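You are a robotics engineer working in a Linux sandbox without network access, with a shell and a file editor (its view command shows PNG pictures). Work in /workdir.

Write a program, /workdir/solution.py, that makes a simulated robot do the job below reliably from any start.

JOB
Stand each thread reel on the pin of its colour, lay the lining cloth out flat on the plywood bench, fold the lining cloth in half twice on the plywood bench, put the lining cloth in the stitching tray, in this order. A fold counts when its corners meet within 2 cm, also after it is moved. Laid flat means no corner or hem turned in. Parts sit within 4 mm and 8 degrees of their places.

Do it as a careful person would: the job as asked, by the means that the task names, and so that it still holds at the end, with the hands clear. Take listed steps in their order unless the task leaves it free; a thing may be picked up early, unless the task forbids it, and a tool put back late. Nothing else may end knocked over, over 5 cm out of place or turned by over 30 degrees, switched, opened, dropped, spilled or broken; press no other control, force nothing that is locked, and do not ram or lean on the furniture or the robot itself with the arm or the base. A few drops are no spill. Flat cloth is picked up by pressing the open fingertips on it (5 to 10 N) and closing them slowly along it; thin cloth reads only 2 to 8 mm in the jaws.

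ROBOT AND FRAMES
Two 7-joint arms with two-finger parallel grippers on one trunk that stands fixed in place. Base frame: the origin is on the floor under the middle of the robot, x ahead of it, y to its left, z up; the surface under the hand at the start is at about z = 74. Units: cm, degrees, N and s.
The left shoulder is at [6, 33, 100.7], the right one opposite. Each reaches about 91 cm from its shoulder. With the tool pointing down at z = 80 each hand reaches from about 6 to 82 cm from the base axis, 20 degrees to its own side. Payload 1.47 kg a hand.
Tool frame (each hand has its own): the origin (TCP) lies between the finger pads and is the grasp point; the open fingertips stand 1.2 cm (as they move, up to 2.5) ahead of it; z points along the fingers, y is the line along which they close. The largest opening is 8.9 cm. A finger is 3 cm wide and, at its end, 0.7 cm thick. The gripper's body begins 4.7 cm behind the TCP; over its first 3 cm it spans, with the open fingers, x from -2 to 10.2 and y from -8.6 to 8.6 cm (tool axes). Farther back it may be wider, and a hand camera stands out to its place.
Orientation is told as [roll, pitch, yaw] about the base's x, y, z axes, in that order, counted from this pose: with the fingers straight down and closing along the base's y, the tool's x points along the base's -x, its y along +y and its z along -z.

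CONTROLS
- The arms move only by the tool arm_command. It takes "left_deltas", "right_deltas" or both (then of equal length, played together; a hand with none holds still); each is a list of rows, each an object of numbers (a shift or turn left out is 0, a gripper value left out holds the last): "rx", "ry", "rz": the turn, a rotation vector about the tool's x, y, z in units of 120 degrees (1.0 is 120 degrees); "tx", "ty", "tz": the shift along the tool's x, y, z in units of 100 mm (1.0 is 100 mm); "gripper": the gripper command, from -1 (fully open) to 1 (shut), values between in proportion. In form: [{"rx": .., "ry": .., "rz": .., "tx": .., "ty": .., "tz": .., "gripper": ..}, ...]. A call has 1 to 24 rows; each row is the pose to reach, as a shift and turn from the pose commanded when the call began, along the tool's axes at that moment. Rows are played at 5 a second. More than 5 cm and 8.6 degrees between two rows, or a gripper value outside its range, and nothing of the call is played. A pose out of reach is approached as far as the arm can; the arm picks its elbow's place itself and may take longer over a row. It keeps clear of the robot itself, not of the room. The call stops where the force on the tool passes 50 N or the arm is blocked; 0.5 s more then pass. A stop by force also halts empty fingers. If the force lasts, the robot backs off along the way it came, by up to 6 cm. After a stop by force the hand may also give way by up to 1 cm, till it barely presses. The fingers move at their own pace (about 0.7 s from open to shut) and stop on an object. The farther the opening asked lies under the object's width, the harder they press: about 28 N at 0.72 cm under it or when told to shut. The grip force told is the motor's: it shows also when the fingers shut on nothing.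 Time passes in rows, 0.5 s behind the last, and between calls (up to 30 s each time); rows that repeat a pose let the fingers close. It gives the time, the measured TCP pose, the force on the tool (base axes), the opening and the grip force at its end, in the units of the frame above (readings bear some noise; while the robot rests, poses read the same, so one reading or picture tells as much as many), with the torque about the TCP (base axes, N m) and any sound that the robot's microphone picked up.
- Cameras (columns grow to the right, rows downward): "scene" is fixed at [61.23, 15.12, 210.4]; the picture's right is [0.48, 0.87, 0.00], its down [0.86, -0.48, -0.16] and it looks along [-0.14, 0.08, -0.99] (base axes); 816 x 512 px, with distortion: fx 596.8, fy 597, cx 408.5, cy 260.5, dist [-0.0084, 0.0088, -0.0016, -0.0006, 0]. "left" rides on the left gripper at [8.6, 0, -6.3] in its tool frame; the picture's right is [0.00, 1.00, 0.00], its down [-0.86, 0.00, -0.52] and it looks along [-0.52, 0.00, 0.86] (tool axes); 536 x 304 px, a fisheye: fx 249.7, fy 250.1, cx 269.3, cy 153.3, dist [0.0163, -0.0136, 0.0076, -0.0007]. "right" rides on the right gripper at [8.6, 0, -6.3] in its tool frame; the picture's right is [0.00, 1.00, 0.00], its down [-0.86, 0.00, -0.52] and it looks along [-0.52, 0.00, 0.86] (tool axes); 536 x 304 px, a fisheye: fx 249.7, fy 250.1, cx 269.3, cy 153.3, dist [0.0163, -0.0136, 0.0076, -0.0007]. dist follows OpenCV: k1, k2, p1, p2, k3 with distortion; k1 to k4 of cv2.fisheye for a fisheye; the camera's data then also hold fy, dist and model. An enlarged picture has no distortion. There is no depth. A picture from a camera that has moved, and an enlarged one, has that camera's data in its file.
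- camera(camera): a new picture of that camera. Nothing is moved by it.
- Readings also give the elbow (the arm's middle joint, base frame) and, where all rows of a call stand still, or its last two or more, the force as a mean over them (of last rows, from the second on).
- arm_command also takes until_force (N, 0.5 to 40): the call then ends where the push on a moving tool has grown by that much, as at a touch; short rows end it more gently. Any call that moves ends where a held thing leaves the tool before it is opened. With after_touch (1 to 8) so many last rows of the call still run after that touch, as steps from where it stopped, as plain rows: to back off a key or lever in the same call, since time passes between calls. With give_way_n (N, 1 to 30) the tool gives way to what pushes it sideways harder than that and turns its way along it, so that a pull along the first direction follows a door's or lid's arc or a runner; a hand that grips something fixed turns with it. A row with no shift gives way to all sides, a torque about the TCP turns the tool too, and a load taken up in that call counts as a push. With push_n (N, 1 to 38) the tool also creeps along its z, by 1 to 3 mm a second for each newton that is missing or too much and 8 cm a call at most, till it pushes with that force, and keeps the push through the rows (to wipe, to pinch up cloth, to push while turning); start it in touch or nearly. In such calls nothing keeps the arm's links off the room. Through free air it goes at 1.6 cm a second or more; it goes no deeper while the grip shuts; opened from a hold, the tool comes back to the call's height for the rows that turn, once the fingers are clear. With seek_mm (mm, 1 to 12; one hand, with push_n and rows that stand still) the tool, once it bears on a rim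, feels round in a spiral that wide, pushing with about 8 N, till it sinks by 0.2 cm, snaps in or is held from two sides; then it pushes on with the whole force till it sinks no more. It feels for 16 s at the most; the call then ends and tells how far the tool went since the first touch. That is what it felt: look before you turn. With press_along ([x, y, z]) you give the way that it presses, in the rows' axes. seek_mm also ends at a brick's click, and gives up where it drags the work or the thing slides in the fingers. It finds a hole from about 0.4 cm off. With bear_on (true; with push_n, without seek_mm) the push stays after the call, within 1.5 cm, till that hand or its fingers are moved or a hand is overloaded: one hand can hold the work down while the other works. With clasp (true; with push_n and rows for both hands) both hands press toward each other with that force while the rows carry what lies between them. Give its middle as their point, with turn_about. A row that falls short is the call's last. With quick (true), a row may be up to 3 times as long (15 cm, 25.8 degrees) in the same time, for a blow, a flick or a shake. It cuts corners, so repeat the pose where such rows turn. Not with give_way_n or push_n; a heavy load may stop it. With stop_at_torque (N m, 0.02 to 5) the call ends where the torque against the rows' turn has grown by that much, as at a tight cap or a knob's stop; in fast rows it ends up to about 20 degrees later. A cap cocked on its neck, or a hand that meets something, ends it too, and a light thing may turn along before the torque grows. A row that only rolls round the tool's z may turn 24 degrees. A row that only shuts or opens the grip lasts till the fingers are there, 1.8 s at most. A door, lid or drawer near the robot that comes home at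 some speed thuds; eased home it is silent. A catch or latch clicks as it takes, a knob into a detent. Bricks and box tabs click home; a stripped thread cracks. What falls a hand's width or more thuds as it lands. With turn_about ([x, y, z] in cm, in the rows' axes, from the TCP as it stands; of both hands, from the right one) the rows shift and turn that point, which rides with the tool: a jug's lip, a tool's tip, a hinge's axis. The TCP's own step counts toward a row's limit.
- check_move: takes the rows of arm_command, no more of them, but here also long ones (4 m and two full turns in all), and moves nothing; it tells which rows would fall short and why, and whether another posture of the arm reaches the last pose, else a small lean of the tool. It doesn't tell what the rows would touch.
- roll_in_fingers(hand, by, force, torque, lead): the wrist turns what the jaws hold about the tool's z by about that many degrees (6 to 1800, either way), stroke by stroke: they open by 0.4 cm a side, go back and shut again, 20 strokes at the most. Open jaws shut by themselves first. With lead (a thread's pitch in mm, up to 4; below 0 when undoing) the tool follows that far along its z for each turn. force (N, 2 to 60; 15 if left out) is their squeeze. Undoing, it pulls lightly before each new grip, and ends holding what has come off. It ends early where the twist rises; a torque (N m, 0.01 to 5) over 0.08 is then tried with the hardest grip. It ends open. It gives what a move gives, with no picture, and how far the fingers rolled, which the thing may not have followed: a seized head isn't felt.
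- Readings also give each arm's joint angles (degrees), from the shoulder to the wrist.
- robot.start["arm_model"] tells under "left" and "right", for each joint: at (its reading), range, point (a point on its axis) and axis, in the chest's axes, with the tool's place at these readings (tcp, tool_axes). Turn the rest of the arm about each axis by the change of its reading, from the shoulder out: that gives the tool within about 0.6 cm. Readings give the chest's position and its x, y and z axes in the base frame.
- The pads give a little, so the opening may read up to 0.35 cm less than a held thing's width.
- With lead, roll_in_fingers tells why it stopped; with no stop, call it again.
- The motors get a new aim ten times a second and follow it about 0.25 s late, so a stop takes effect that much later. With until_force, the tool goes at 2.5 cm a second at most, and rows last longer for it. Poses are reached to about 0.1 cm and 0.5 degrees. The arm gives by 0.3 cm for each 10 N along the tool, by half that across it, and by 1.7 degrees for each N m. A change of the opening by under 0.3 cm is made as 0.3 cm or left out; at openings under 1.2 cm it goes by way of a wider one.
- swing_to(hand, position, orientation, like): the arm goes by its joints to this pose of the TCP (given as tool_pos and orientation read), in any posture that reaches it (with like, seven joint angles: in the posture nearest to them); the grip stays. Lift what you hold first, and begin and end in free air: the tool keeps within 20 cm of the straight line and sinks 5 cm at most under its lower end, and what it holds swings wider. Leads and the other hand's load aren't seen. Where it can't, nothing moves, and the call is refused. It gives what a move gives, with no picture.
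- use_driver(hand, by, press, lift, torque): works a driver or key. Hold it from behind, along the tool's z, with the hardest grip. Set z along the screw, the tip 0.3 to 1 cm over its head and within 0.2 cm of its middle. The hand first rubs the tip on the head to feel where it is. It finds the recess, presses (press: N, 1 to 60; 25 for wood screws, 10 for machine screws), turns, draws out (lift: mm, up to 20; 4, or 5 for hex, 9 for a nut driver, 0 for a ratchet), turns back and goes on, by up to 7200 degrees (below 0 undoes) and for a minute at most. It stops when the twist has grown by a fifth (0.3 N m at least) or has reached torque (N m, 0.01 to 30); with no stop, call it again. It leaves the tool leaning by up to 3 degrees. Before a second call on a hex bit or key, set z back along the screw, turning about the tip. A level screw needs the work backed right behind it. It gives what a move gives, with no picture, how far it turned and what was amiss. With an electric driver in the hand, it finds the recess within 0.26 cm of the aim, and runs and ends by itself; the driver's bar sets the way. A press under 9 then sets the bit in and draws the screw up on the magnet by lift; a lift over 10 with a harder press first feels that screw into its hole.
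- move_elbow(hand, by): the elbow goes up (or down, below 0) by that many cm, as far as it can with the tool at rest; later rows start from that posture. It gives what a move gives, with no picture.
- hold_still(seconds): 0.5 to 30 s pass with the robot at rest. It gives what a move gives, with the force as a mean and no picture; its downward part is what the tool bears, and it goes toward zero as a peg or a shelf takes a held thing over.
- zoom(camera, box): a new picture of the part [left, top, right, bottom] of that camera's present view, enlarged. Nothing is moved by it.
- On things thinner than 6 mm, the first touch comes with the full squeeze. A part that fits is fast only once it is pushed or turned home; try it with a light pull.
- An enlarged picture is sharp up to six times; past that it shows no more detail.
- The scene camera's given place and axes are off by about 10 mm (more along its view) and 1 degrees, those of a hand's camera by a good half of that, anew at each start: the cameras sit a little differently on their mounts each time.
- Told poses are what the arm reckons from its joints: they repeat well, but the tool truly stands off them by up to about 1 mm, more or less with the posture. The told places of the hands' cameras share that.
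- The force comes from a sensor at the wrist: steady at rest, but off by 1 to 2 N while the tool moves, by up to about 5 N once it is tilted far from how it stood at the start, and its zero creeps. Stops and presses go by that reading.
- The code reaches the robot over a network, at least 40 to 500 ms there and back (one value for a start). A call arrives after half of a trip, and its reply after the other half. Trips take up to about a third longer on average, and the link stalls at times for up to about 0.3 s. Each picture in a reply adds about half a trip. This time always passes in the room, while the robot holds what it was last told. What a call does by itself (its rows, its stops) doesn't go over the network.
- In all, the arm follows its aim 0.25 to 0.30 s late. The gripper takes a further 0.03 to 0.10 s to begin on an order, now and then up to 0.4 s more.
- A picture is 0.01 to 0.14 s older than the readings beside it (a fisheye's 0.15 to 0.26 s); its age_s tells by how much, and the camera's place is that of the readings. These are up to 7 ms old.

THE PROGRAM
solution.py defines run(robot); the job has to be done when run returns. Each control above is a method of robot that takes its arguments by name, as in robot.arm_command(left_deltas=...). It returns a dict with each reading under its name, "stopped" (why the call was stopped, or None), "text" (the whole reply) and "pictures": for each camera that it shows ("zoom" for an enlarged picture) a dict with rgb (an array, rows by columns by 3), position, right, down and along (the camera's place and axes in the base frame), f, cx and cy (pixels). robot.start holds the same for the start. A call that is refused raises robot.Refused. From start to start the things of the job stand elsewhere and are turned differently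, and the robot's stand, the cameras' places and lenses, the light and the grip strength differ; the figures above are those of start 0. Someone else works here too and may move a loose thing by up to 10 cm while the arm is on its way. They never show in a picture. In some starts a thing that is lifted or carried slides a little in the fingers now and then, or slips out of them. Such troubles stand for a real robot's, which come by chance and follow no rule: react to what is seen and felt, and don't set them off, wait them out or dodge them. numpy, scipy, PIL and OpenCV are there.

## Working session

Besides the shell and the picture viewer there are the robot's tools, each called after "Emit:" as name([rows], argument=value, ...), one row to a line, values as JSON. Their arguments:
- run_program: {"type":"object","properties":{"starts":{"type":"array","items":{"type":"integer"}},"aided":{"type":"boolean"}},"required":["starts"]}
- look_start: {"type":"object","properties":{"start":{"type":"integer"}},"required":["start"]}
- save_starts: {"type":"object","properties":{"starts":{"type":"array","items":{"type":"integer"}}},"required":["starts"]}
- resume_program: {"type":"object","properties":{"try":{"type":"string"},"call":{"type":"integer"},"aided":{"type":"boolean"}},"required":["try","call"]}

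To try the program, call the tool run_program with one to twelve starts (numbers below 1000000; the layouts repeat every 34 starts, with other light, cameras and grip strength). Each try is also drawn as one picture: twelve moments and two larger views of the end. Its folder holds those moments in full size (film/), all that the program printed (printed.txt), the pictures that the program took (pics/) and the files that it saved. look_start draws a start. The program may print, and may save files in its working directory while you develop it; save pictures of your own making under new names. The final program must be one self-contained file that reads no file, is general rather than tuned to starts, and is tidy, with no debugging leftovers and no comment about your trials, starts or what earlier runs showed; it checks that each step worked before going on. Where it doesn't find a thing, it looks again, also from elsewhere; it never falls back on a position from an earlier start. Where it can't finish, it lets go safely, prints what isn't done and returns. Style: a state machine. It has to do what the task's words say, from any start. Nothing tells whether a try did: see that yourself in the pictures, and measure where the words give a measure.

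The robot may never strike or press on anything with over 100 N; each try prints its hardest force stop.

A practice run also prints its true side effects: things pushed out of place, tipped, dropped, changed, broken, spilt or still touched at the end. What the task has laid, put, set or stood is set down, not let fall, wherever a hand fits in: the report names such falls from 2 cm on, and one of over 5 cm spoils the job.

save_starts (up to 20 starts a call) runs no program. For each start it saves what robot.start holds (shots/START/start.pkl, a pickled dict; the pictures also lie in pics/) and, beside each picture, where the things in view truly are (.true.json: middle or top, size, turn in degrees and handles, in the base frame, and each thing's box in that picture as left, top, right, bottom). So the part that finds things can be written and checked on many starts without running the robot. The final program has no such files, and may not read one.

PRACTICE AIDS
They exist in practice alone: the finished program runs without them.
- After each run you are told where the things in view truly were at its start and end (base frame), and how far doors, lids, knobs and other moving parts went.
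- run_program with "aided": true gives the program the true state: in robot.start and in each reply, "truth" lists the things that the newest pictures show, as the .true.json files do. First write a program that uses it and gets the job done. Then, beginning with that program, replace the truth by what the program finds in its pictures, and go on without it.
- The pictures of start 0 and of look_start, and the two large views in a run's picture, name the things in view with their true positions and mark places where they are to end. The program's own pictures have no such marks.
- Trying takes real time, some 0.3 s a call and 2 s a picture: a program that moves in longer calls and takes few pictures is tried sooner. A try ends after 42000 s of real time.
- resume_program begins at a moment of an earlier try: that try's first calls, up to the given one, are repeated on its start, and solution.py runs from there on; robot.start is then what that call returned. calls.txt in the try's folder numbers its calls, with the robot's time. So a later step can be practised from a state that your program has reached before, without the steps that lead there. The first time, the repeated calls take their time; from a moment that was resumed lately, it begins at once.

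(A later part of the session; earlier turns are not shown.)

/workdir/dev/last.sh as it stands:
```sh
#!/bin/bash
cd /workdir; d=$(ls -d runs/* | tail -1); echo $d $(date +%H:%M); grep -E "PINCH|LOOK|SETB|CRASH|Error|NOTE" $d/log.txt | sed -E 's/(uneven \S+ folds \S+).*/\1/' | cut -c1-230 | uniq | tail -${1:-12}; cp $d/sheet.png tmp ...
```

```bash
cd /workdir && dev/last.sh 30; cp $(ls -d runs/* | tail -1)/sheet.png tmp/a.png; cut -c1-250 tmp/dry.txt | sed -E 's/ room[-0-9.]+//g; s/f1D n1//; s/ top9[0-9]//g; s/\([0-9]s\)//g'
```

```text
runs/068_start54 22:17
  LOOK #2 area 416 sides [19.28 21.47 18.63 21.98] uneven 0.3 folds 2
NOTE packet S 1.2 37.6,-8.9,74.8 37.2,-8.1,74.1 37.3,-8.2,74.1 37.5,-9.2,74.4 75.8 [3.01, 3.52]
NOTE pusher Pinch(spot=array([ 48.28, -11.46]), sweep=array([-1.  , -0.02]), opening=8.0, force=4.0, anchored=False, step=0.0, most_tilt=16.0)
  LOOK #13 area 409 sides [18.79 21.59 18.22 22.08] uneven 0.3 folds 2
NOTE aside S 0.5 37.1,3.7,74.5 36.9,3.6,74.1 36.9,3.5,74.1 37.1,3.3,74.4 75.2 [8.03, 3.52]
  LOOK #23 area 410 sides [19.08 21.41 18.46 21.77] uneven 0.3 folds 2
NOTE push_to_edge S 0.7 26.7,3.0,74.7 26.5,2.9,74.1 26.5,2.8,74.1 26.7,2.6,74.4 75.5 [8.03, 3.52]
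  LOOK #34 area 410 sides [19.05 21.47 18.53 21.72] uneven 0.3 folds 2
NOTE push_to_edge S 0.6 26.6,2.9,74.6 26.4,2.8,74.1 26.4,2.7,74.1 26.6,2.5,74.4 75.7 [8.03, 3.52]
  LOOK #45 area 410 sides [19.06 21.49 18.51 21.65] uneven 0.2 folds 2
NOTE push_to_edge S 0.6 26.6,2.9,74.6 26.4,2.8,74.1 26.4,2.7,74.1 26.6,2.5,74.4 75.8 [8.03, 3.52]
  LOOK #55 area 410 sides [19.07 21.5  18.53 21.63] uneven 0.3 folds 2
NOTE push_to_edge S 0.6 26.6,2.9,74.6 26.4,2.8,74.1 26.4,2.7,74.1 26.6,2.5,74.4 75.9 [8.03, 3.52]
  LOOK #66 area 411 sides [19.05 21.53 18.56 21.64] uneven 0.3 folds 2
NOTE push_to_edge S 0.5 26.6,2.9,74.6 26.4,2.8,74.1 26.5,2.7,74.1 26.6,2.5,74.4 75.8 [8.03, 3.52]
0 | 20 | f1 n14 [36. 43.]/-90 free1 | f2 14 l l0 | p[-7. -0.]o8 | D l l16 sw-63 | f2 14 l l0 | p[-7. -0.]o8 | D l l16 sw-63
1 | 20 |  [40. 15.]/90 free3 | f2 14 l l0 | p[-11.  -0.]o8 | D r l0 sw-38 | f2 -14 l l0 | p[  0. -16.]o0 | p[-11.  -0.]o8 | D r l0 sw-38(15s)
2 | 25 |  [41.  6.]/90 free4 | f2 14 l l0 | p[-7. -0.]o8 | D r l0 sw-59 | f2 -14 l l0 | p[-7. -0.]o8 | D r l7 sw-59
3 | 20 |  [38. 11.]/90 free4 | f2 14 l l0 | p[-9. -0.]o8 | D r l0 sw22 | f2 -14 l l0 | p[  0. -13.]o8 | p[-9. -0.]o8 | D r l0 sw22(14s)
4 | 25 |  [41. 18.]/98 free2 | f2 14 l l0 | p[-8. -1.]o8 | D r l0 sw-12 | f2 -14 l l0 | p[-6. -1.]o8 | D l l28 sw-102
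5 | 20 |  [38.  5.]/90 free5 | f2 14 l l0 | p[-9. -0.]o8 | D r l28 top102 sw44 | f2 -14 l l0 | p[  0. -16.]o8 | p[-9. -0.]o8 | D r l28 top102 sw44(24s)
6 | 20 |  [40.  7.]/90 free3 | f2 14 l l0 | p[-11.  -0.]o8 | D r l0 sw-82 | f2 -14 l l0 | p[-11.  -0.]o8 | D l l28 top102 sw188
7 | 20 |  [40.  5.]/90 free3 | f2 14 l l7 | p[-11.  -0.]o8 | D r l0 sw-6 | f2 -14 r l0 | p[ 0. -4.]o0 | p[-11.  -0.]o8 | D r l7 sw-96
8 | 25 |  [41. 10.]/90 free2 | f2 14 l l0 | p[-7. -0.]o8 | D r l0 sw-35 | f2 -14 l l0 | p[-7. -0.]o8 | D r l16 sw-35
9 | 25 |  [41.  0.]/90 free4 | f2 14 l l0 | p[-7. -0.]o8 | D r l0 sw-74 | f2 -14 l l0 | p[-7. -0.]o8 | D r l0 sw-74
10 | 20 |  [38.  7.]/90 free4 | f2 14 l l0 | p[-9. -0.]o8 | D r l0 sw-71 | f2 -14 l l0 | p[ 0. -4.]o8 | p[-9. -0.]o8 | D l l16 top102 sw199(12s)
11 | 20 |  [36. 15.]/90 free4 | f2 14 l l0 | p[-7. -0.]o8 | D r l0 sw-57 | f2 -14 l l0 | p[ 0. -4.]o8 | p[-7. -0.]o8 | D l l28 top102 sw213
12 | 25 |  [41.  1.]/90 free5 | f2 14 l l0 | p[-7. -0.]o8 | D r l28 sw-11 | f2 -14 l l0 | p[-7. -0.]o8 | D r l7 sw-101
13 | 25 |  [41. 12.]/90 free4 | f2 14 l l0 | p[-7. -0.]o8 | D r l0 sw-84 | f2 -14 l l0 | p[-7. -0.]o8 | D l l28 sw-84
14 | 25 |  [41. 10.]/90 free5 | f2 14 l l0 | p[-7. -0.]o8 | D r l7 sw-43 | f2 -14 l l0 | p[-7. -0.]o8 | D l l28 top102 sw227
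15 | 20 |  [40.  3.]/90 free3 | f2 14 r l0 | p[-11.  -0.]o8 | D r l7 sw3 | f2 -14 r l0 | p[ 0. -4.]o8 | p[-11.  -0.]o8 | D r l0 sw-87
16 | 25 |  [39. 12.]/90 free2 | f2 -14 l l0 | p[-5. -0.]o8 | D r l16 sw-128 | f2 -14 l l0 | p[-5. -0.]o8 | D r l16 sw-128
17 | 25 |  [41. 10.]/90 free3 | f2 14 r l0 | p[-7. -0.]o8 | D r l0 sw-81 | f2 -14 l l0 | p[ 0. -4.]o0 | p[-7. -0.]o8 | D r l16 sw-81
18 | 25 |  [41.  9.]/90 free1 | f2 -14 l l0 | p[-7. -0.]o8 | D r l7 sw-117 | f2 -14 l l0 | p[-7. -0.]o8 | D r l7 sw-117
19 | 25 |  [41. 14.]/90 free4 | f2 14 l l0 | p[-7. -0.]o8 | D r l0 sw-68 | f2 -14 l l0 | p[ 0. -4.]o8 | p[-7. -0.]o8 | D l l28 top102 sw202(10s)
20 | 25 |  [41.  9.]/90 free3 | f2 14 l l0 | p[-7. -0.]o8 | D r l0 sw-17 | f2 -14 l l0 | p[-7. -0.]o8 | D r l16 sw-17
21 | 25 |  [41. 14.]/90 free5 | f2 14 l l0 | p[-7. -0.]o8 | D r l0 sw-49 | f2 -14 l l0 | p[ 0. -7.]o8 | p[-7. -0.]o8 | D r l7 sw-49
22 | 25 |  [41.  0.]/90 free4 | f2 14 l l0 | p[-7. -0.]o8 | D r l0 sw-69 | f2 -14 l l0 | p[-7. -0.]o8 | D r l0 sw-69
23 | 20 |  [38.  3.]/90 free-0 | f2 14 r l0 | p[-0.  4.]o0 | p[-9. -0.]o8 | D r l0 sw-25 | f2 -14 r l0 | p[ 0. -4.]o0 | p[-9. -0.]o8 | D r l0 sw-25
24 | 25 |  [41.  4.]/90 free5 | f2 14 l l0 | p[-7. -0.]o8 | D r l0 sw-70 | f2 -14 l l0 | p[-7. -0.]o8 | D r l0 sw-70
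25 | 20 |  [40.  0.]/90 free4 | f2 14 l l0 | p[-11.  -0.]o8 | D r l7 sw-10 | f2 -14 l l0 | p[-11.  -0.]o8 | D r l0 sw-10
26 | 25 |  [39. 14.]/90 free3 | f2 14 l l0 | p[-5. -0.]o8 | D r l0 sw-38 | f2 -14 l l0 | p[ 0. -7.]o8 | p[-5. -0.]o8 | D r l7 sw-38
27 | 25 |  [41. 10.]/90 free3 | f2 14 l l0 | p[-7. -0.]o8 | D r l0 sw89 | f2 14 l l0 | p[-7. -0.]o8 | D r l0 sw89
28 | 20 |  [40. 16.]/90 free4 | f2 14 l l0 | p[-11.  -0.]o8 | D r l7 sw-104 | f2 -14 l l0 | p[  0. -16.]o8 | p[-11.  -0.]o8 | D r l7 sw-104(17s)
29 | 20 |  [36.  9.]/90 free5 | f2 14 l l0 | p[-7. -0.]o8 | D r l0 sw-40 | f2 -14 l l0 | p[  0. -10.]o8 | p[-7. -0.]o8 | D r l0 sw-40(14s)
30 | 20 |  [40. 20.]/90 free2 | f2 14 l l0 | p[-11.  -0.]o8 | D l l7 sw174 | f2 -14 l l0 | p[  0. -10.]o0 | p[-11.  -0.]o8 | D l l28 sw174
31 | 25 |  [41. -1.]/90 free3 | f2 14 l l0 | p[-7. -0.]o8 | D r l0 sw-77 | f2 -14 l l0 | p[-7. -0.]o8 | D r l0 sw-77
32 | 25 |  [39. 28.]/90 free1 | f2 14 l l16 | p[-5. -0.]o8 | D l l28 sw187 | f2 14 l l16 | p[-5. -0.]o8 | D l l28 sw187
33 | 25 |  [41. 16.]/90 free3 | f2 14 l l0 | p[-7. -0.]o8 | D r l0 sw-15 | f2 -14 l l0 | p[ 0. -4.]o8 | p[-7. -0.]o8 | D l l28 sw-105
```

View /workdir/tmp/a.png

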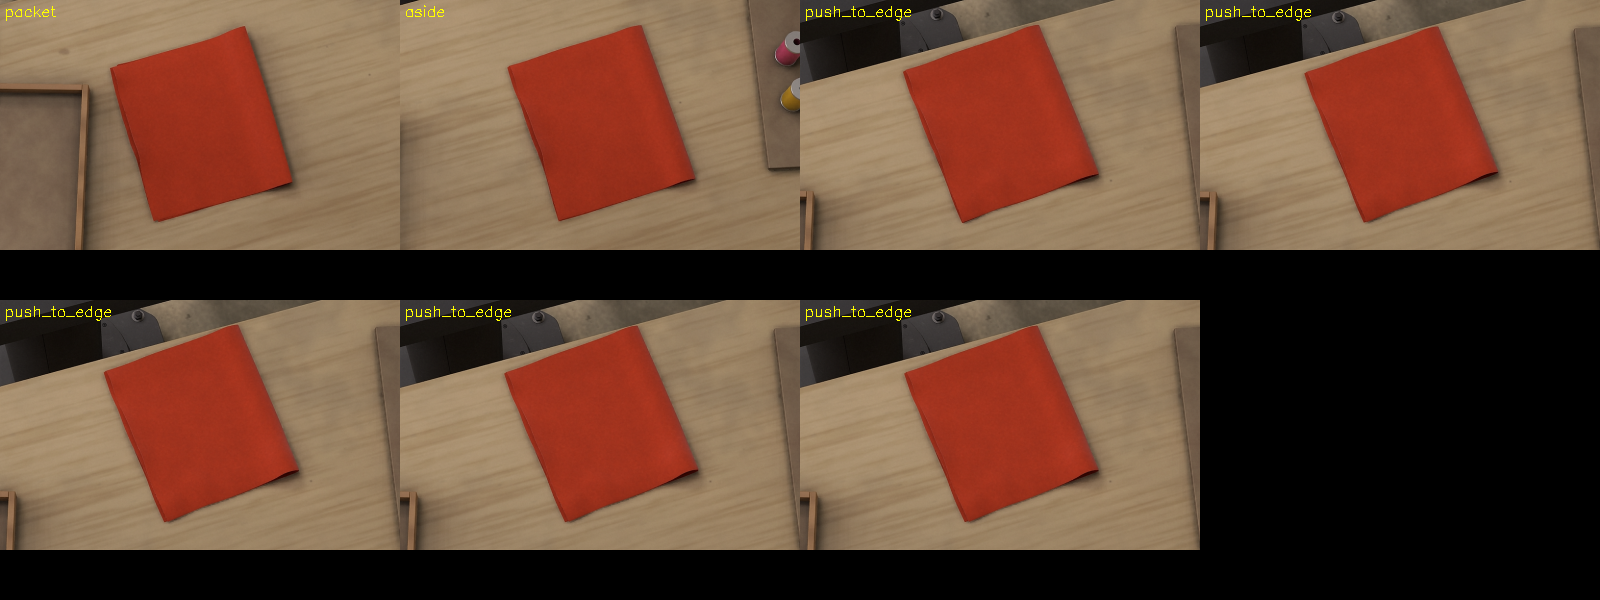

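```bash
cd /workdir && grep -E "^  #(1[5-9]|2[0-1]|2[5-9]|3[0-2]) |^      C" runs/068_start54/log.txt | sed -n '8,34p' | cut -c1-150; ls runs/068_start54/film; sed -n '250,272p' runs/068_start54/calls.txt | tr '\n' ';'
```

```text
  #16 [535.6s real 38 cpu 2] arm_c  L [60.62 13.48 82.55] h1 l[-0.  0.] w8.03 F[ 0.3 -0.7  0.4] T[ 0.1  -0.04  0.01]
      C 37.1,3.7,74.5 36.9,3.6,74.1 36.9,3.5,74.1 37.1,3.3,74.4 0.26 75.2
  #17 [538.2s real 40 cpu 2] arm_c {'until_force': 15.0} L [60.7  13.31 77.39] h1 l[-0.  0.] w8.03 F[ 0.3 -0.6  0.5] T[ 0.1  -0.04  0.02]
      C 37.1,3.7,74.5 36.9,3.6,74.1 36.9,3.5,74.1 37.1,3.3,74.4 0.26 75.2
  #18 [539.5s real 41 cpu 2] arm_c  L [60.73 13.33 75.51] h1 l[-0.  0.] w8.03 F[-0.3 -0.5  2.7] T[ 0.1  -0.03  0.  ]
      C 37.1,3.7,74.5 36.9,3.6,74.1 36.9,3.5,74.1 37.1,3.3,74.4 0.26 75.2
  #19 [543.7s real 59 cpu 2] arm_c  L [45.81 13.16 75.5 ] h1 l[0. 0.] w8.06 F[ 3.7 -0.6  5.4] T[ 0.11 -0.11  0.01]
      C 27.0,3.0,74.7 26.9,2.9,74.1 26.9,2.8,74.1 27.1,2.7,74.4 0.23 77.1
  #20 [545.1s real 64 cpu 2] arm_c  L [45.55 13.14 90.81] h1 l[0. 0.] w8.03 F[ 0.2 -0.6  0.2] T[ 0.08 -0.02  0.02]
      C 26.7,3.0,74.7 26.5,2.9,74.1 26.5,2.8,74.1 26.7,2.6,74.4 0.26 75.5
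  #21 [547.1s real 66 cpu 2] swing  L [31.96 48.01 95.03] h15 l[ 0. -0.] w8.03 F[ 0.5 -0.7  0.4] T[ 0.12 -0.04  0.01] dq 53 off 1.0
  #25 [550.8s real 71 cpu 3] swing  L [49.61 13.68 91.07] h4 l[ 0. -0.] w8.03 F[ 0.3 -0.4  0.3] T[ 0.06 -0.04  0.01] dq 48 off 5.4
  #26 [552.6s real 72 cpu 3] arm_c  L [49.71 13.52 82.57] h3 l[ 0. -0.] w8.03 F[ 0.4 -0.8  0.3] T[ 0.12 -0.03  0.01]
      C 26.7,3.0,74.7 26.5,2.9,74.1 26.5,2.8,74.1 26.7,2.6,74.4 0.26 75.5
  #27 [555.3s real 74 cpu 3] arm_c {'until_force': 15.0} L [49.54 13.62 77.28] h4 l[-0.  0.] w8.03 F[ 0.5 -0.4  0.7] T[ 0.07 -0.06  0.  ]
      C 26.7,3.0,74.7 26.5,2.9,74.1 26.5,2.8,74.1 26.7,2.6,74.4 0.26 75.5
  #28 [556.5s real 75 cpu 3] arm_c  L [49.63 13.55 75.52] h4 l[0. 0.] w8.03 F[-0.2 -0.7  2.1] T[ 0.16 -0.06  0.  ]
      C 26.7,3.0,74.7 26.5,2.9,74.1 26.5,2.8,74.1 26.7,2.6,74.4 0.26 75.5
  #29 [557.3s real 75 cpu 3] arm_c  L [49.63 13.55 75.52] h4 l[-0.  0.] w8.03 F[-0.4 -0.4  3.3] T[ 0.13 -0.09 -0.01]
      C 26.7,3.0,74.7 26.5,2.9,74.1 26.5,2.8,74.1 26.7,2.6,74.4 0.26 75.5
  #30 [559.7s real 84 cpu 3] arm_c  L [45.58 13.38 75.49] h4 l[-0.  0.] w8.06 F[2.7 0.1 4.8] T[ 0.04 -0.02 -0.04]
      C 26.6,3.0,74.7 26.5,2.9,74.1 26.5,2.8,74.1 26.7,2.6,74.4 0.23 76.7
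  #31 [561.1s real 90 cpu 3] arm_c  L [45.32 13.24 90.8 ] h3 l[-0.  0.] w8.03 F[ 0.3 -0.7  0.7] T[ 0.11 -0.02  0.01]
      C 26.6,2.9,74.6 26.4,2.8,74.1 26.4,2.7,74.1 26.6,2.5,74.4 0.26 75.7
  #32 [563.8s real 92 cpu 3] swing  L [31.98 47.98 95.06] h15 l[-0. -0.] w8.03 F[ 0.5 -0.7  0.4] T[ 0.12 -0.02  0.02] dq 54 off 1.2
      C 26.6,2.9,74.6 26.4,2.8,74.1 26.4,2.7,74.1 26.6,2.5,74.4 0.26 75.7
      C 26.6,2.9,74.6 26.4,2.8,74.1 26.4,2.7,74.1 26.6,2.5,74.4 0.26 75.7
00_510s.png
01_512s.png
02_512s.png
03_512s.png
04_531s.png
05_547s.png
06_564s.png
07_581s.png
08_597s.png
09_597s.png
10_612s.png
11_613s.png
250 530.8 s swing_to;251 530.9 s camera;252 531.0 s zoom;253 531.1 s zoom;254 533.8 s swing_to;255 535.6 s arm_command;256 538.2 s arm_command;257 539.5 s arm_command;258 543.7 s arm_command;259 545.1 s arm_command;260 547.1 s swing_to;261 547.1 s camera;262 547.3 s zoom;263 547.4 s zoom;264 550.8 s swing_to;265 552.6 s arm_command;266 555.3 s arm_command;267 556.5 s arm_command;268 557.3 s arm_command;269 559.7 s arm_command;270 561.1 s arm_command;271 563.8 s swing_to;272 563.9 s camera;
```

View /workdir/runs/068_start54/film.png

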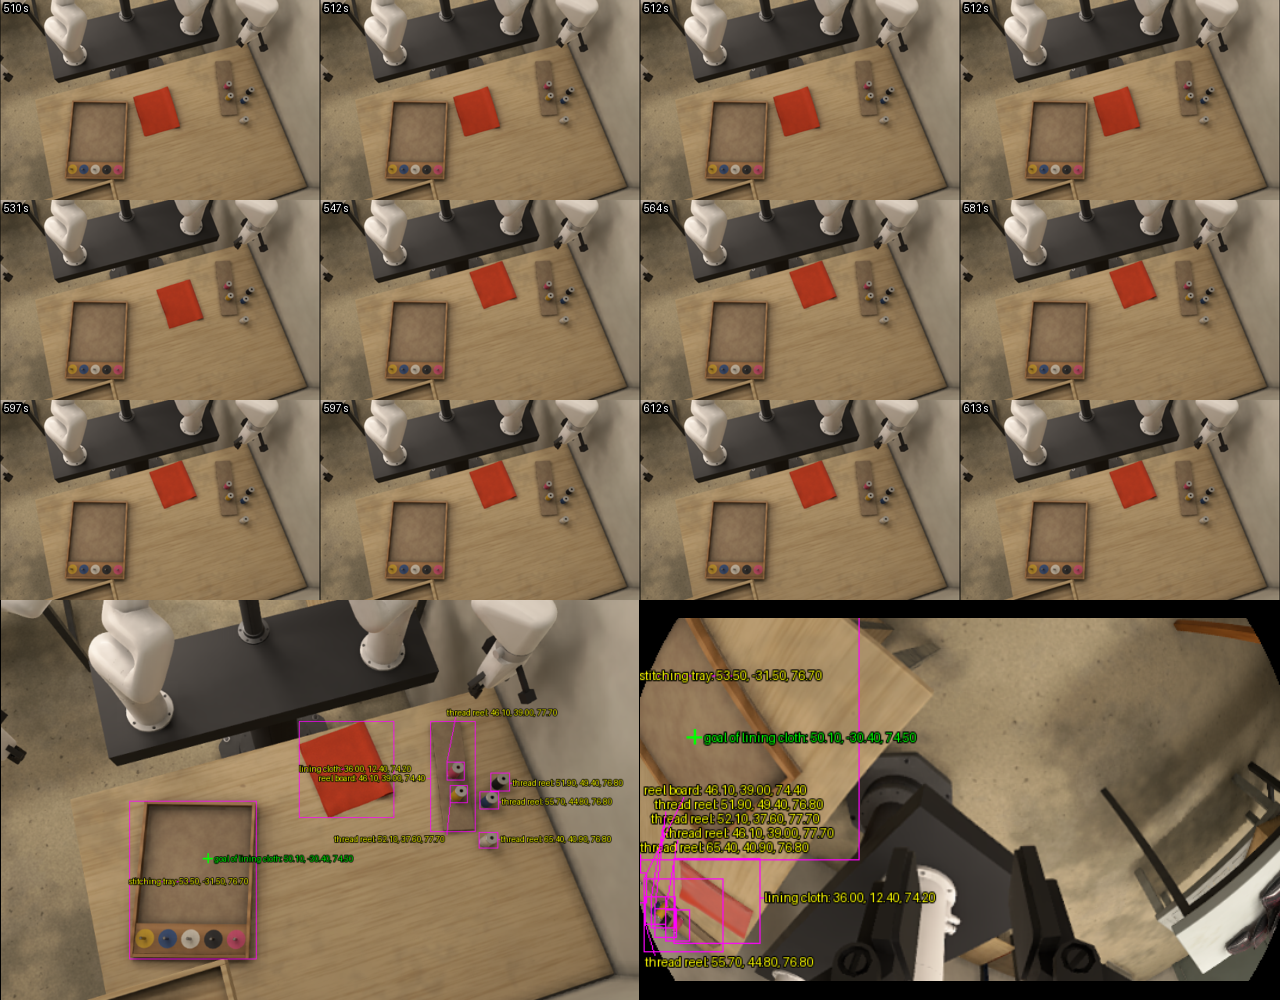

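```bash
cd /workdir; wc -l src/*.py; cat src/h_cloth.py | sed -n 1,420p
```

```text
    72 src/a_head.py
   224 src/b_arm.py
   283 src/c_body.py
   143 src/d_view.py
   232 src/e_find.py
   118 src/e_outline.py
   250 src/f_world.py
   384 src/g_reels.py
   618 src/h_cloth.py
    59 src/z_main.py
  2383 total


# ---------------------------------------------------------------- states: the cloth

PINCH_OPENING, CORNER_INSET, FINGER_THICKNESS = 5.5, 2.0, 0.7
SCOOP_DEPTH, SCOOP_CANT, OVERHANG = 3.6, 20.0, 1.6
ARM_GIVE = 0.04  # cm for each newton
TOUCH = 15.0  # N, ends a move that meets something unforeseen
TWO_LAYERS = 0.33  # the least opening of fingers that hold a ridge of two layers
CLOTH_AREA = CLOTH_SIDES[0] * CLOTH_SIDES[1]
HANDY_PLACE = (40.0, 0.0)  # where both hands work best side by side
P = dict(drags=(4.0, 5.0), stagger=0.5, depth=4.0, height=2.5, slack=0.8, gates=(0.9, 1.3, 1.3, 2.0),
         odepth=4.4, oforce=20.0, ostep=0.17, oshort=0.0, give=1.0, leans=(15.0, 0.0, -20.0), flips=(0.0, 180.0, -180.0))


@dataclass(frozen=True)
class Pinch:
    """Both fingers pressed on the cloth, to meet at a spot. They move evenly, or one is the anchor
    on the spot, higher by a step, while the other sweeps toward it."""
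    spot: np.ndarray
    sweep: np.ndarray
    opening: float
    force: float = 10.0
    anchored: bool = False
    step: float = 0.0
    most_tilt: float = 42.0

    def pose(self, turn, opening, z):
        cant = math.degrees(math.asin(self.step / (max(opening, 2.0) + 2 * FINGER_THICKNESS)))
        return turn.leaning(cant * self.sweep).touching(at(self.spot - self.anchored * opening / 2 * self.sweep, z), opening)

    def closing(self, turn, z):
        """The poses and openings by which the fingers shut at a height and ease off."""
        openings = (self.opening, *np.linspace(self.opening, 0.5, round(3.0 + 1.4 * self.opening)))
        steps = [(opening, z) for opening in openings] + [(0.0, BENCH_Z + 0.2)] * 4
        return [(self.pose(turn, *step), step[0]) for step in steps]


class Scoop(Pinch):
    """The pinch for a side that overhangs the bench. The anchor holds it down; the other finger
    begins below it and turns it up, so that the pads take all its layers by their faces."""

    def pose(self, turn, opening, z, cant=SCOOP_CANT):
        pose = turn.leaning(cant * self.sweep)
        x, y, ahead = pose.axes.T
        anchor = at(self.spot, BENCH_Z + 1.5 * abs(x[2])) + (z - BENCH_Z) * ahead / ahead[2]
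        return pose.to(anchor - opening / 2 * y * np.sign(y[:2] @ self.sweep) - tip_ahead(opening) * ahead)

    def closing(self, turn, z):
        touch = self.opening - 1.1
        marks = [(self.opening, z, SCOOP_CANT), (touch, z, SCOOP_CANT), (touch, z, 0.0), (0.8, z, 0.0)]
        steps = [step for a, b in zip(marks, marks[1:]) for step in np.linspace(a, b, 6)]
        steps += [(opening, BENCH_Z + 0.5, 0.0) for opening in (0.4, 0.0, 0.0, 0.0)]
        return [(self.pose(turn, *step), step[0]) for step in steps]


def side_of(corners, k):
    """The middle of a side of a figure, and the way inward from it."""
    return side_middles(corners)[k], across(unit(corners[k - 3] - corners[k]))


def near_side(corners):
    """The same for the side that faces the robot, and the figure's size across it."""
    middles = side_middles(corners)
    k = int(np.argmin(middles[:, 0]))
    return *side_of(corners, k), length(middles[k - 2] - middles[k])


def side_middles(corners):
    return (corners + np.roll(corners, -1, 0)) / 2


def rectangle(low, high):
    return np.array([low, (high[0], low[1]), high, (low[0], high[1])], float)


def filling(low, high):
    """Points all over a rectangle."""
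    return np.stack(np.meshgrid(*np.linspace(low, high, 15).T), -1).reshape(-1, 2)


def trail(hang, first, last):
    """Runs and heights by which a hanging cloth is begun to be laid down: it is dragged when its
    hem first touches, so that this trails, and again at last."""
    touch = hang + first + last
    return [(touch + 1.5, hang + 1.5), (touch - 1.5, hang - 1.5), (touch - 1.5 - first, hang - 3.5)]


def drape(hang, edge):
    """The same for a cloth that is let down beyond the bench's edge and drawn up over it."""
    return [(edge + 2.5, hang + 2.0), (edge + 2.5, hang - 5.5), (edge - 0.45 * hang, 0.58 * hang)]


def distinct(frames, costs, count):
    """The numbers of the cheapest frames that differ from each other."""
    best = []
    for k in np.argsort(costs)[:600]:
        if len(best) < count and all(length(frames[k].centre - frames[b].centre) + abs(frames[k].yaw - frames[b].yaw) / 4 > 3.2 for b in best):
            best.append(k)
    return best


def legs(routes, first, last=None):
    """The key poses of routes, as legs for all their hands."""
    return [{route.hand: route.keys[k] for route in routes} for k in range(len(routes[0].keys))[first:last]]


def sliding(shift):
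    """The way on from a pinch for open fingers that slide along the bench."""
    def onward(hand, pinch, turn):
        end = pinch.pose(turn, pinch.opening, BENCH_Z).shifted(shift)
        yield 0.0, [end, end.at_height(TRAVEL_Z)]

    return onward


def cheapest(plans):
    return min(filter(None, plans), key=total_price, default=[])


class ClothStates:
    """The states that lay the cloth out, fold it and put it in the tray."""

    def begin_cloth(self):
        self.place.heap = []
        self.fallback = self.recover_cloth
        return self.look_at_cloth

    def look_at_cloth(self):
        """Tells from the cloth's outline how far the job has come, and so what is next."""
        self.cloth = self.place.cloth_outline()
        if self.overhangs():
            return self.draw_back
        in_tray = self.folds == 2 and self.place.in_tray(self.cloth.rim)
        seen = self.folds_seen(in_tray)
        if seen is None or seen > self.folds:
            return self.lift_cloth
        self.folds, self.cloth_steps, self.lifted_area = seen, seen + 1 + (in_tray and seen == 2), 0.0
        return (self.fold_once, self.fold_again, self.push_to_edge, None)[self.cloth_steps - 1]

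    def overhangs(self):
        """Whether the cloth lies spread, with a hem at the bench's front edge."""
        at_edge = (self.cloth.rim[:, 0] < self.place.corner[0] + 1.5).sum() * self.cloth.STEP
        self.tries["draws"] = self.tries["draws"] + 1 if at_edge > 8.0 and self.cloth.area > 0.7 * CLOTH_AREA else 0
        return 0 < self.tries["draws"] < 3

    def folds_seen(self, in_tray):
        """How often the cloth is neatly folded, 0 if it lies flat; None if it is neither."""
        sides = self.cloth.sides
        for halved in itertools.product((0, 1), (0, 1)):
            folds = sum(halved)
            wanted = np.tile(np.divide(CLOTH_SIDES, np.exp2(halved)), 2)
            off = min(np.abs(np.roll(sides, k) - wanted).max() for k in (0, 1))
            if max(off, self.cloth.unevenness) < P["gates"][folds + (in_tray and folds == 2)]:
                return folds
        return None

    # Taking hold of it and letting go.

    def cloth_routes(self, options, opening=PINCH_OPENING, **how):
        if not all(options.values()):
            return []
        if len(options) == 1:
            how["other"] = self.place.parking(OTHER[next(iter(options))]).postures
        return self.body.routes_together(options, opening, self.place.blocks(), **how)

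    def pinch_options(self, hand, pinches, outboard, onward):
        """The ways to take one of some pinches and go on, best with the camera outboard; onward
        yields costs and further poses for the hand, a pinch and a turn of the tool."""
        grips = []
        tilts = [tilt for tilt in (0, 7, -7, 16, -16, 28, -28, 42, -42) if abs(tilt) <= pinches[0].most_tilt]
        for (rank, pinch), side, tilt in itertools.product(enumerate(pinches), (90, -90), tilts):
            heading = bearing(pinch.sweep) + side
            turn = self.body.arm[hand].unwound(Pose.tilted(at(pinch.spot, BENCH_Z), heading, tilt))
            grip = pinch.pose(turn, pinch.opening, BENCH_Z)
            grips.append((abs(tilt) + 40 * rank + 10 * (way(heading) @ outboard < 0), [grip.at_height(TRAVEL_Z), grip], (pinch, turn)))
        clear = [route.keys for route in self.body.routes(hand, grips, pinches[0].opening, self.place.blocks()) if route.room > 0]
        grips = sorted((grip for grip in grips if any(grip[1] is keys for keys in clear)), key=lambda grip: grip[0])
        return [(cost + more, keys + poses, note) for cost, keys, note in grips[:9] for more, poses in onward(hand, *note)]

    def either_hand(self, pinch, onward):
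        """The best route for one hand to take a pinch and go on."""
        return cheapest(self.cloth_routes({hand: self.pinch_options(hand, [pinch], way(0.0), onward)}, pinch.opening) for hand in HANDS)

    def press(self, grips, openings):
        """Puts the fingers down on the cloth. grips: for each hand a pinch and the turn of the
        tool. Returns the poses last aimed at, and the height to which each hand has to go for its force."""
        body = self.body

        def poses(heights):
            return {hand: pinch.pose(turn, openings[hand], heights[hand]) for hand, (pinch, turn) in grips.items()}

        if any(body.pose(hand).tips[2] > BENCH_Z + 3.0 for hand in grips):
            body.move({**poses(dict.fromkeys(grips, BENCH_Z + 1.8)), "open": openings}, until_force=TOUCH)
        free, heights = {hand: body.force(hand)[2] for hand in grips}, dict.fromkeys(grips, BENCH_Z - 0.1)
        body.move(poses(heights), speed=4.0)
        for again in (True, False):
            aims, pushes = poses(heights), {hand: body.force(hand)[2] - free[hand] for hand in grips}
            heights = {hand: heights[hand] - ARM_GIVE * max(pinch.force - pushes[hand], -10.0) for hand, (pinch, _) in grips.items()}
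            if not again or all(pushes[hand] > pinch.force / 2 for hand, (pinch, _) in grips.items()):
                return aims, heights
            body.check(body.play({hand: [(pose, None)] for hand, pose in poses(heights).items()}, aims))

    def pinch(self, grips):
        """Presses the open fingers on the cloth, shuts them along the bench and eases off."""
        aims, heights = self.press(grips, {hand: pinch.opening for hand, (pinch, _) in grips.items()})
        self.holding = {**self.holding, **grips}
        self.body.check(self.body.play({hand: pinch.closing(turn, heights[hand]) for hand, (pinch, turn) in grips.items()}, aims))
        self.note_holds()

    def note_holds(self):
        self.holding = {hand: grip for hand, grip in self.holding.items() if self.body.opening(hand) > 0.05}

    def approach(self, routes):
        """Goes to the beginning of routes and on down toward the cloth."""
        for hand in set(HANDS) - {route.hand for route in routes}:
            self.place.park(hand)
        for route in sorted(routes, key=lambda route: -route.keys[0].pos[0]):
            self.place.go(route)
        self.body.move({**{route.hand: route.keys[1].raised(7.0) for route in routes},
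                        "open": {route.hand: route.note[0].opening for route in routes}})

    def take(self, routes):
        """Pinches the cloth at the beginning of routes. Returns whether all hands hold it."""
        self.approach(routes)
        self.pinch({route.hand: route.note for route in routes})
        return len(self.holding) == len(routes)

    def spread(self, grips):
        """Presses the shut fingers down and opens them along the bench, which draws flat what they held."""
        aims, heights = self.press(grips, dict.fromkeys(grips, 0.0))
        tracks = {}
        for hand, (pinch, turn) in grips.items():
            z = heights[hand]
            steps = [(opening, z) for opening in (0.0, *np.linspace(1.3, pinch.opening, 9))]
            steps += [(pinch.opening, height) for height in (z, z + 1.0, *np.linspace(z + 4.0, TRAVEL_Z - 2.0, 4))]
            tracks[hand] = [(pinch.pose(turn, opening, height), opening) for opening, height in steps]
        self.holding = {}
        self.body.check(self.body.play(tracks, aims))

    def release(self, down, opened, opening):
        """Opens the fingers slowly on their way from one pose to another, and takes them up."""
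        self.holding = {}
        self.body.check(self.body.play({hand: [(down[hand].blend(pose, t), opening * t) for t in (*np.linspace(0.3, 1.0, 5), 1.0, 1.0)]
                                        for hand, pose in opened.items()}))
        self.body.move({**{hand: pose.raised(5.0) for hand, pose in opened.items()}, "speed": 6.0},
                       {hand: pose.at_height(TRAVEL_Z) for hand, pose in opened.items()})

    def slide(self, routes):
        self.approach(routes)
        aims, heights = self.press({route.hand: route.note for route in routes}, {route.hand: route.note[0].opening for route in routes})
        count = 2 + max(steps_needed(*route.keys[1:3], 1.2, 7.0) for route in routes)
        tracks = {route.hand: [(pose.raised(heights[route.hand] - BENCH_Z), None) for pose in between([route.keys[k] for k in (1, 1, 2, 2)], (1, count, 2))]
                  for route in routes}
        self.body.check(self.body.play(tracks, aims))
        self.body.move(*legs(routes, -1))

    def trailing(self, hand, goal, back, turn, runs, lean, opening):
        """The poses to lower a hanging cloth by runs and heights to a goal, so that it trails out behind, and to leave it."""
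        *high, low, down = [at(goal + run * back, BENCH_Z + height) for run, height in runs]
        poses = [self.body.arm[hand].reaching(point, turn.heading, turn.lean) for point in high]
        turn = turn.leaning(lean * back)
        opened = turn.touching(down - at((opening / 2 - 0.75) * back, 0.0), opening)
        return poses + [turn.touching(low), turn.touching(down), opened, opened.at_height(TRAVEL_Z)]

    def trail_down(self, routes, speed):
        """Follows routes that end by trailing, till the fingers are down."""
        *hung, touch, drag, low, down, _, _ = legs(routes, 2)
        self.body.move(*hung, {"wait": 1.0}, speed=1.4 * speed)
        self.body.move(touch, drag, low, speed=speed)
        self.body.move(down, until_force=TOUCH)

    # Laying it out.

    def places_to_lay(self, width, aheads=(3.0, 5.5, 8.0, 11.0, 14.0), yaws=range(-20, 21, 4)):
        """Frames for the cloth's near edge, some way ahead of the bench's, between tray and board; the best first."""
        place = self.place
        shape = filling((0.0, -width / 2), (CLOTH_SIDES[int(width < np.mean(CLOTH_SIDES))], width / 2))
        frames = [Frame(place.corner + [ahead, aside], yaw) for ahead in aheads for aside in np.arange(45.0, 95.0) for yaw in yaws]
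        points = np.array([frame.place(shape) for frame in frames])
        free = place.bare(np.maximum(points, place.corner + [7.0 * (min(aheads) < 3.0), 0.0])).min(1)
        costs = (5 * np.maximum(3.0 - free, 0) - 0.3 * np.minimum(free, 7.0) + 0.3 * np.abs(points[..., 0].min(1) - 29.0)
                 + np.array([abs(frame.yaw) / 5 + abs(frame.centre[1]) / 10 for frame in frames]))
        return [frames[k] for k in distinct(frames, costs, 12)]

    def lift_routes(self, tips, hang, backward):
        """Routes on which hands sweep up tips of the cloth and hold it up between them over a place.
        Unless it may be backward, the hem that they have swept up ends facing the robot."""
        points = {hand: tip.point for hand, tip in tips.items()}
        middle = self.cloth.rim.mean(0)
        chords = {hand: points.get(OTHER[hand], middle) - points[hand] for hand in tips}
        width = np.clip(length(chords["left"]) - 5.0, 17.0, 30.0) if len(tips) == 2 else 0.0
        options = {}
        for hand, tip in tips.items():
            toward = 1 if (tip.ways[0] - tip.ways[1]) @ chords[hand] > 0 else -1
            along = tip.ways[toward < 0]
            swing = wrap(-90 * SIDE[hand] - bearing(chords[hand])) + wrap(bearing(chords[hand]) - bearing(along))
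            end = hang + [0.0, SIDE[hand] * width / 2]
            turned = width / 2 * unit(unit(-chords[hand]) + [0.0, SIDE[hand]])
            midway = (np.mean(list(points.values()), 0) + hang) / 2 + turned

            def onward(hand, pinch, turn, swing=swing * (width > 0), midway=midway, end=end):
                arm = self.body.arm[hand]
                for lean in (0.0, 25.0):
                    yield lean / 5, [turn.touching(at(pinch.spot, BENCH_Z + 9.0)),
                                     arm.reaching(at(midway, 102.0), turn.heading + swing / 2, lean * way(arm.outward(midway))),
                                     arm.reaching(at(end, 122.0), turn.heading + swing, lean * way(arm.outward(end)))]

            inward = toward * across(along)
            if width and way(bearing(inward) + swing)[0] < 0 and not backward:
                return []
            pinches = [Pinch(tip.point + (CORNER_INSET + skew / 40) * along + P["depth"] * inward, way(skew) @ [inward, along], P["depth"] + 1.5, anchored=True)
                       for skew in (0.0, 40.0)]
            options[hand] = self.pinch_options(hand, pinches, -np.add(*tip.ways), onward)
        return self.cloth_routes(options)

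    def lift_choices(self):
        """Yields lists of ways to take the cloth, the best first: by two tips, or else by one. A cloth
        that is nearly flat is best taken by another hem than last time."""
        cloth, stuck = self.cloth, self.tries["stuck"] % 4
        spread = cloth.area > 0.8 * CLOTH_AREA
        wanted = [180.0] if self.laid_away else [0.0] if stuck == 2 else [90.0, -90.0, 180.0][:2 + (cloth.area < 0.9 * CLOTH_AREA and not stuck)]

        def worth(pair):
            side = unit(pair[0].point + pair[1].point - 2 * cloth.rim.mean(0))
            return cloth.worth(*pair) * (1.6 + stuck if spread and any(side @ way(angle) > 0.7 for angle in wanted) else 1.0)

        pairs = sorted(((a, b) for a, b in itertools.combinations(cloth.tips, 2) if length(a.point - b.point) > 17), key=worth, reverse=True)
        for pair in pairs[:8] if spread else pairs[stuck // 2:8 * (stuck < 3)]:
            yield [dict(zip(HANDS, pair)), dict(zip(HANDS, pair[::-1]))]
        for tip in sorted(cloth.tips, key=lambda tip: -tip.quality):
            yield [{hand: tip} for hand in HANDS]

    def lift_cloth(self):
        """Takes the cloth by what look like the ends of an edge, holds it up and stretches it."""
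        body = self.body
        self.tries["stuck"] = 0 if self.cloth.area > 1.04 * self.lifted_area else self.tries["stuck"] + 1
        self.folds, self.cloth_steps, self.lifted_area = 0, 0, self.cloth.area
        self.tries["pinches"] = self.tries["pushes"] = 0
        hang = self.places_to_lay(CLOTH_SIDES[0])[0].place([24.0, 0.0])
        routes = next(filter(None, (cheapest(self.lift_routes(tips, hang, backward) for tips in ways)
                                    for ways in self.lift_choices() for backward in (False, True))), None)
        if not routes:
            raise Setback("no hand can take the lining cloth")
        if not self.take(routes):
            missed = {route.hand: route.note for route in routes if route.hand not in self.holding}
            body.move({hand: body.pose(hand).raised(4.0) for hand in missed})
            self.pinch({hand: (replace(pinch, spot=pinch.spot + 2.0 * unit(self.cloth.rim.mean(0) - pinch.spot)), turn)
                        for hand, (pinch, turn) in missed.items()})
        if len(self.holding) < len(routes):
            raise Setback("the lining cloth is not in the fingers")
        body.move(*legs(routes, 2))
        for route in routes:
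            body.raise_elbow(route.hand)
        if len(routes) == 2:
            spare = (np.hypot(*CLOTH_SIDES) - 6.0 - length(routes[0].keys[-1].tips - routes[1].keys[-1].tips)) / 2
            body.attempt({route.hand: route.keys[-1].shifted([0.0, SIDE[route.hand] * spare]) for route in routes}, until_force=2.5)
        return self.lay_cloth

    def lay_options(self, frame, width, away, drags):
        """For each holding hand, the ways to trail the cloth out in a frame, away from the robot or
        toward it. Without drags it is draped over the bench's edge."""
        hem = width + 2 * CORNER_INSET
        span = CLOTH_SIDES[int(hem < np.mean(CLOTH_SIDES))]
        back, hang = frame.axes[0] * (-1 if away else 1), span - 2.3 + 4.0 * (hem < 32.0)
        options = {}
        for hand in self.holding:
            arm, here = self.body.arm[hand], self.body.pose(hand)
            goal = frame.place([span - 3.0 if away else 3.0, SIDE[hand] * width / 2])
            options[hand] = []
            runs = trail(hang, *drags) if drags else drape(hang, (self.place.corner[0] - goal[0]) / back[0])
            runs += [(4.0, P["height"] + 1.5), (0.0, P["height"])]
            for lean, aside in itertools.product((0, 14, -14, 28, -28, 42, -42, 56), (0, 20, -20)):
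                turn = Pose(here.pos, here.heading + frame.yaw, tuple(lean * way(arm.outward(goal)) + aside * frame.axes[1]))
                options[hand].append((abs(lean) + abs(aside), [here, here, *self.trailing(hand, goal, back, turn, runs, 0.0, 6.0)]))
        return options

    def lay_cloth(self):
        """Lowers the hanging cloth while drawing it along, so that the side that was up stays up. One
        of two hems hangs free over the bench's front edge, where it falls open. If no way is known,
        the arms follow the plainest as well as they can."""
        body = self.body
        self.note_holds()
        if not self.holding:
            return self.recover_cloth
        for hand in set(HANDS) - set(self.holding):
            self.place.park(hand)
        held = length(body.pose("left").tips - body.pose("right").tips) - P["slack"] if len(self.holding) == 2 else 0.0
        hem = np.clip(held + 2 * CORNER_INSET, *CLOTH_SIDES)
        backward = sum(way(bearing(pinch.sweep) + body.pose(hand).heading - turn.heading)[0] for hand, (pinch, turn) in self.holding.items()) < 0
        frames = self.places_to_lay(hem)
        widths = sorted({min(held, side + 1.0 - 2 * CORNER_INSET) for side in CLOTH_SIDES}, reverse=True)
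        ways = [(frame, widths[0], backward, None if backward else (6.0, 3.0)) for ahead in ((4.0, 6.0) if backward else (-2.0, -1.0, 0.0))
                if held > 29.0 for frame in self.places_to_lay(hem, [ahead], (-4, 0, 4))[:2]]
        ways += [(frame, width, away, drags) for width in widths for away in (backward, not backward) for frame in frames[:6]
                 for drags in ((6.0, 3.0), (4.0, 0.0))]
        routes = next(filter(None, (self.cloth_routes(self.lay_options(*how), onward=True) for how in ways)), None)
        if not routes:
            plainest = self.lay_options(frames[0], widths[-1], False, (4.0, 0.0))
            routes = [Route(hand, options[0][1], None, 0.0, 0.0) for hand, options in plainest.items()]
        self.laid_away = routes[0].keys[-3].tips[0] > routes[0].keys[-4].tips[0]
        self.trail_down(routes, 16.0)
        self.holding = {}
        body.move({"open": {route.hand: 6.0 for route in routes}, "wait": 0.6})
        body.move(*legs(routes, -2))
        return self.look_at_cloth

    def draw_back(self):
        """Presses on the far corners and slides the cloth back onto the bench: a hem that has hung free trails out flat."""
        corners, sides = self.cloth.corners, self.cloth.sides
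        k = int(np.argmax(side_middles(corners)[:, 0]))
        along = unit(corners[k - 3] - corners[k])
        outward = -across(along)
        span = CLOTH_SIDES[int(sides[k] < np.mean(CLOTH_SIDES))]
        slide = (self.place.corner[0] + 4.0 - (corners[[k, k - 3]] - span * outward)[:, 0].min()) * unit(outward + way(0.0))

        spots = [corner + 4.5 * inward - 3.0 * outward for corner, inward in zip(corners[[k - 3, k]], (-along, along))]
        options = {hand: self.pinch_options(hand, [Pinch(spot, sweep, 0.0, 7.0) for sweep in (along, outward)], outward, sliding(slide))
                   for hand, spot in zip(HANDS, spots)}
        routes = self.cloth_routes(options) or cheapest(
```

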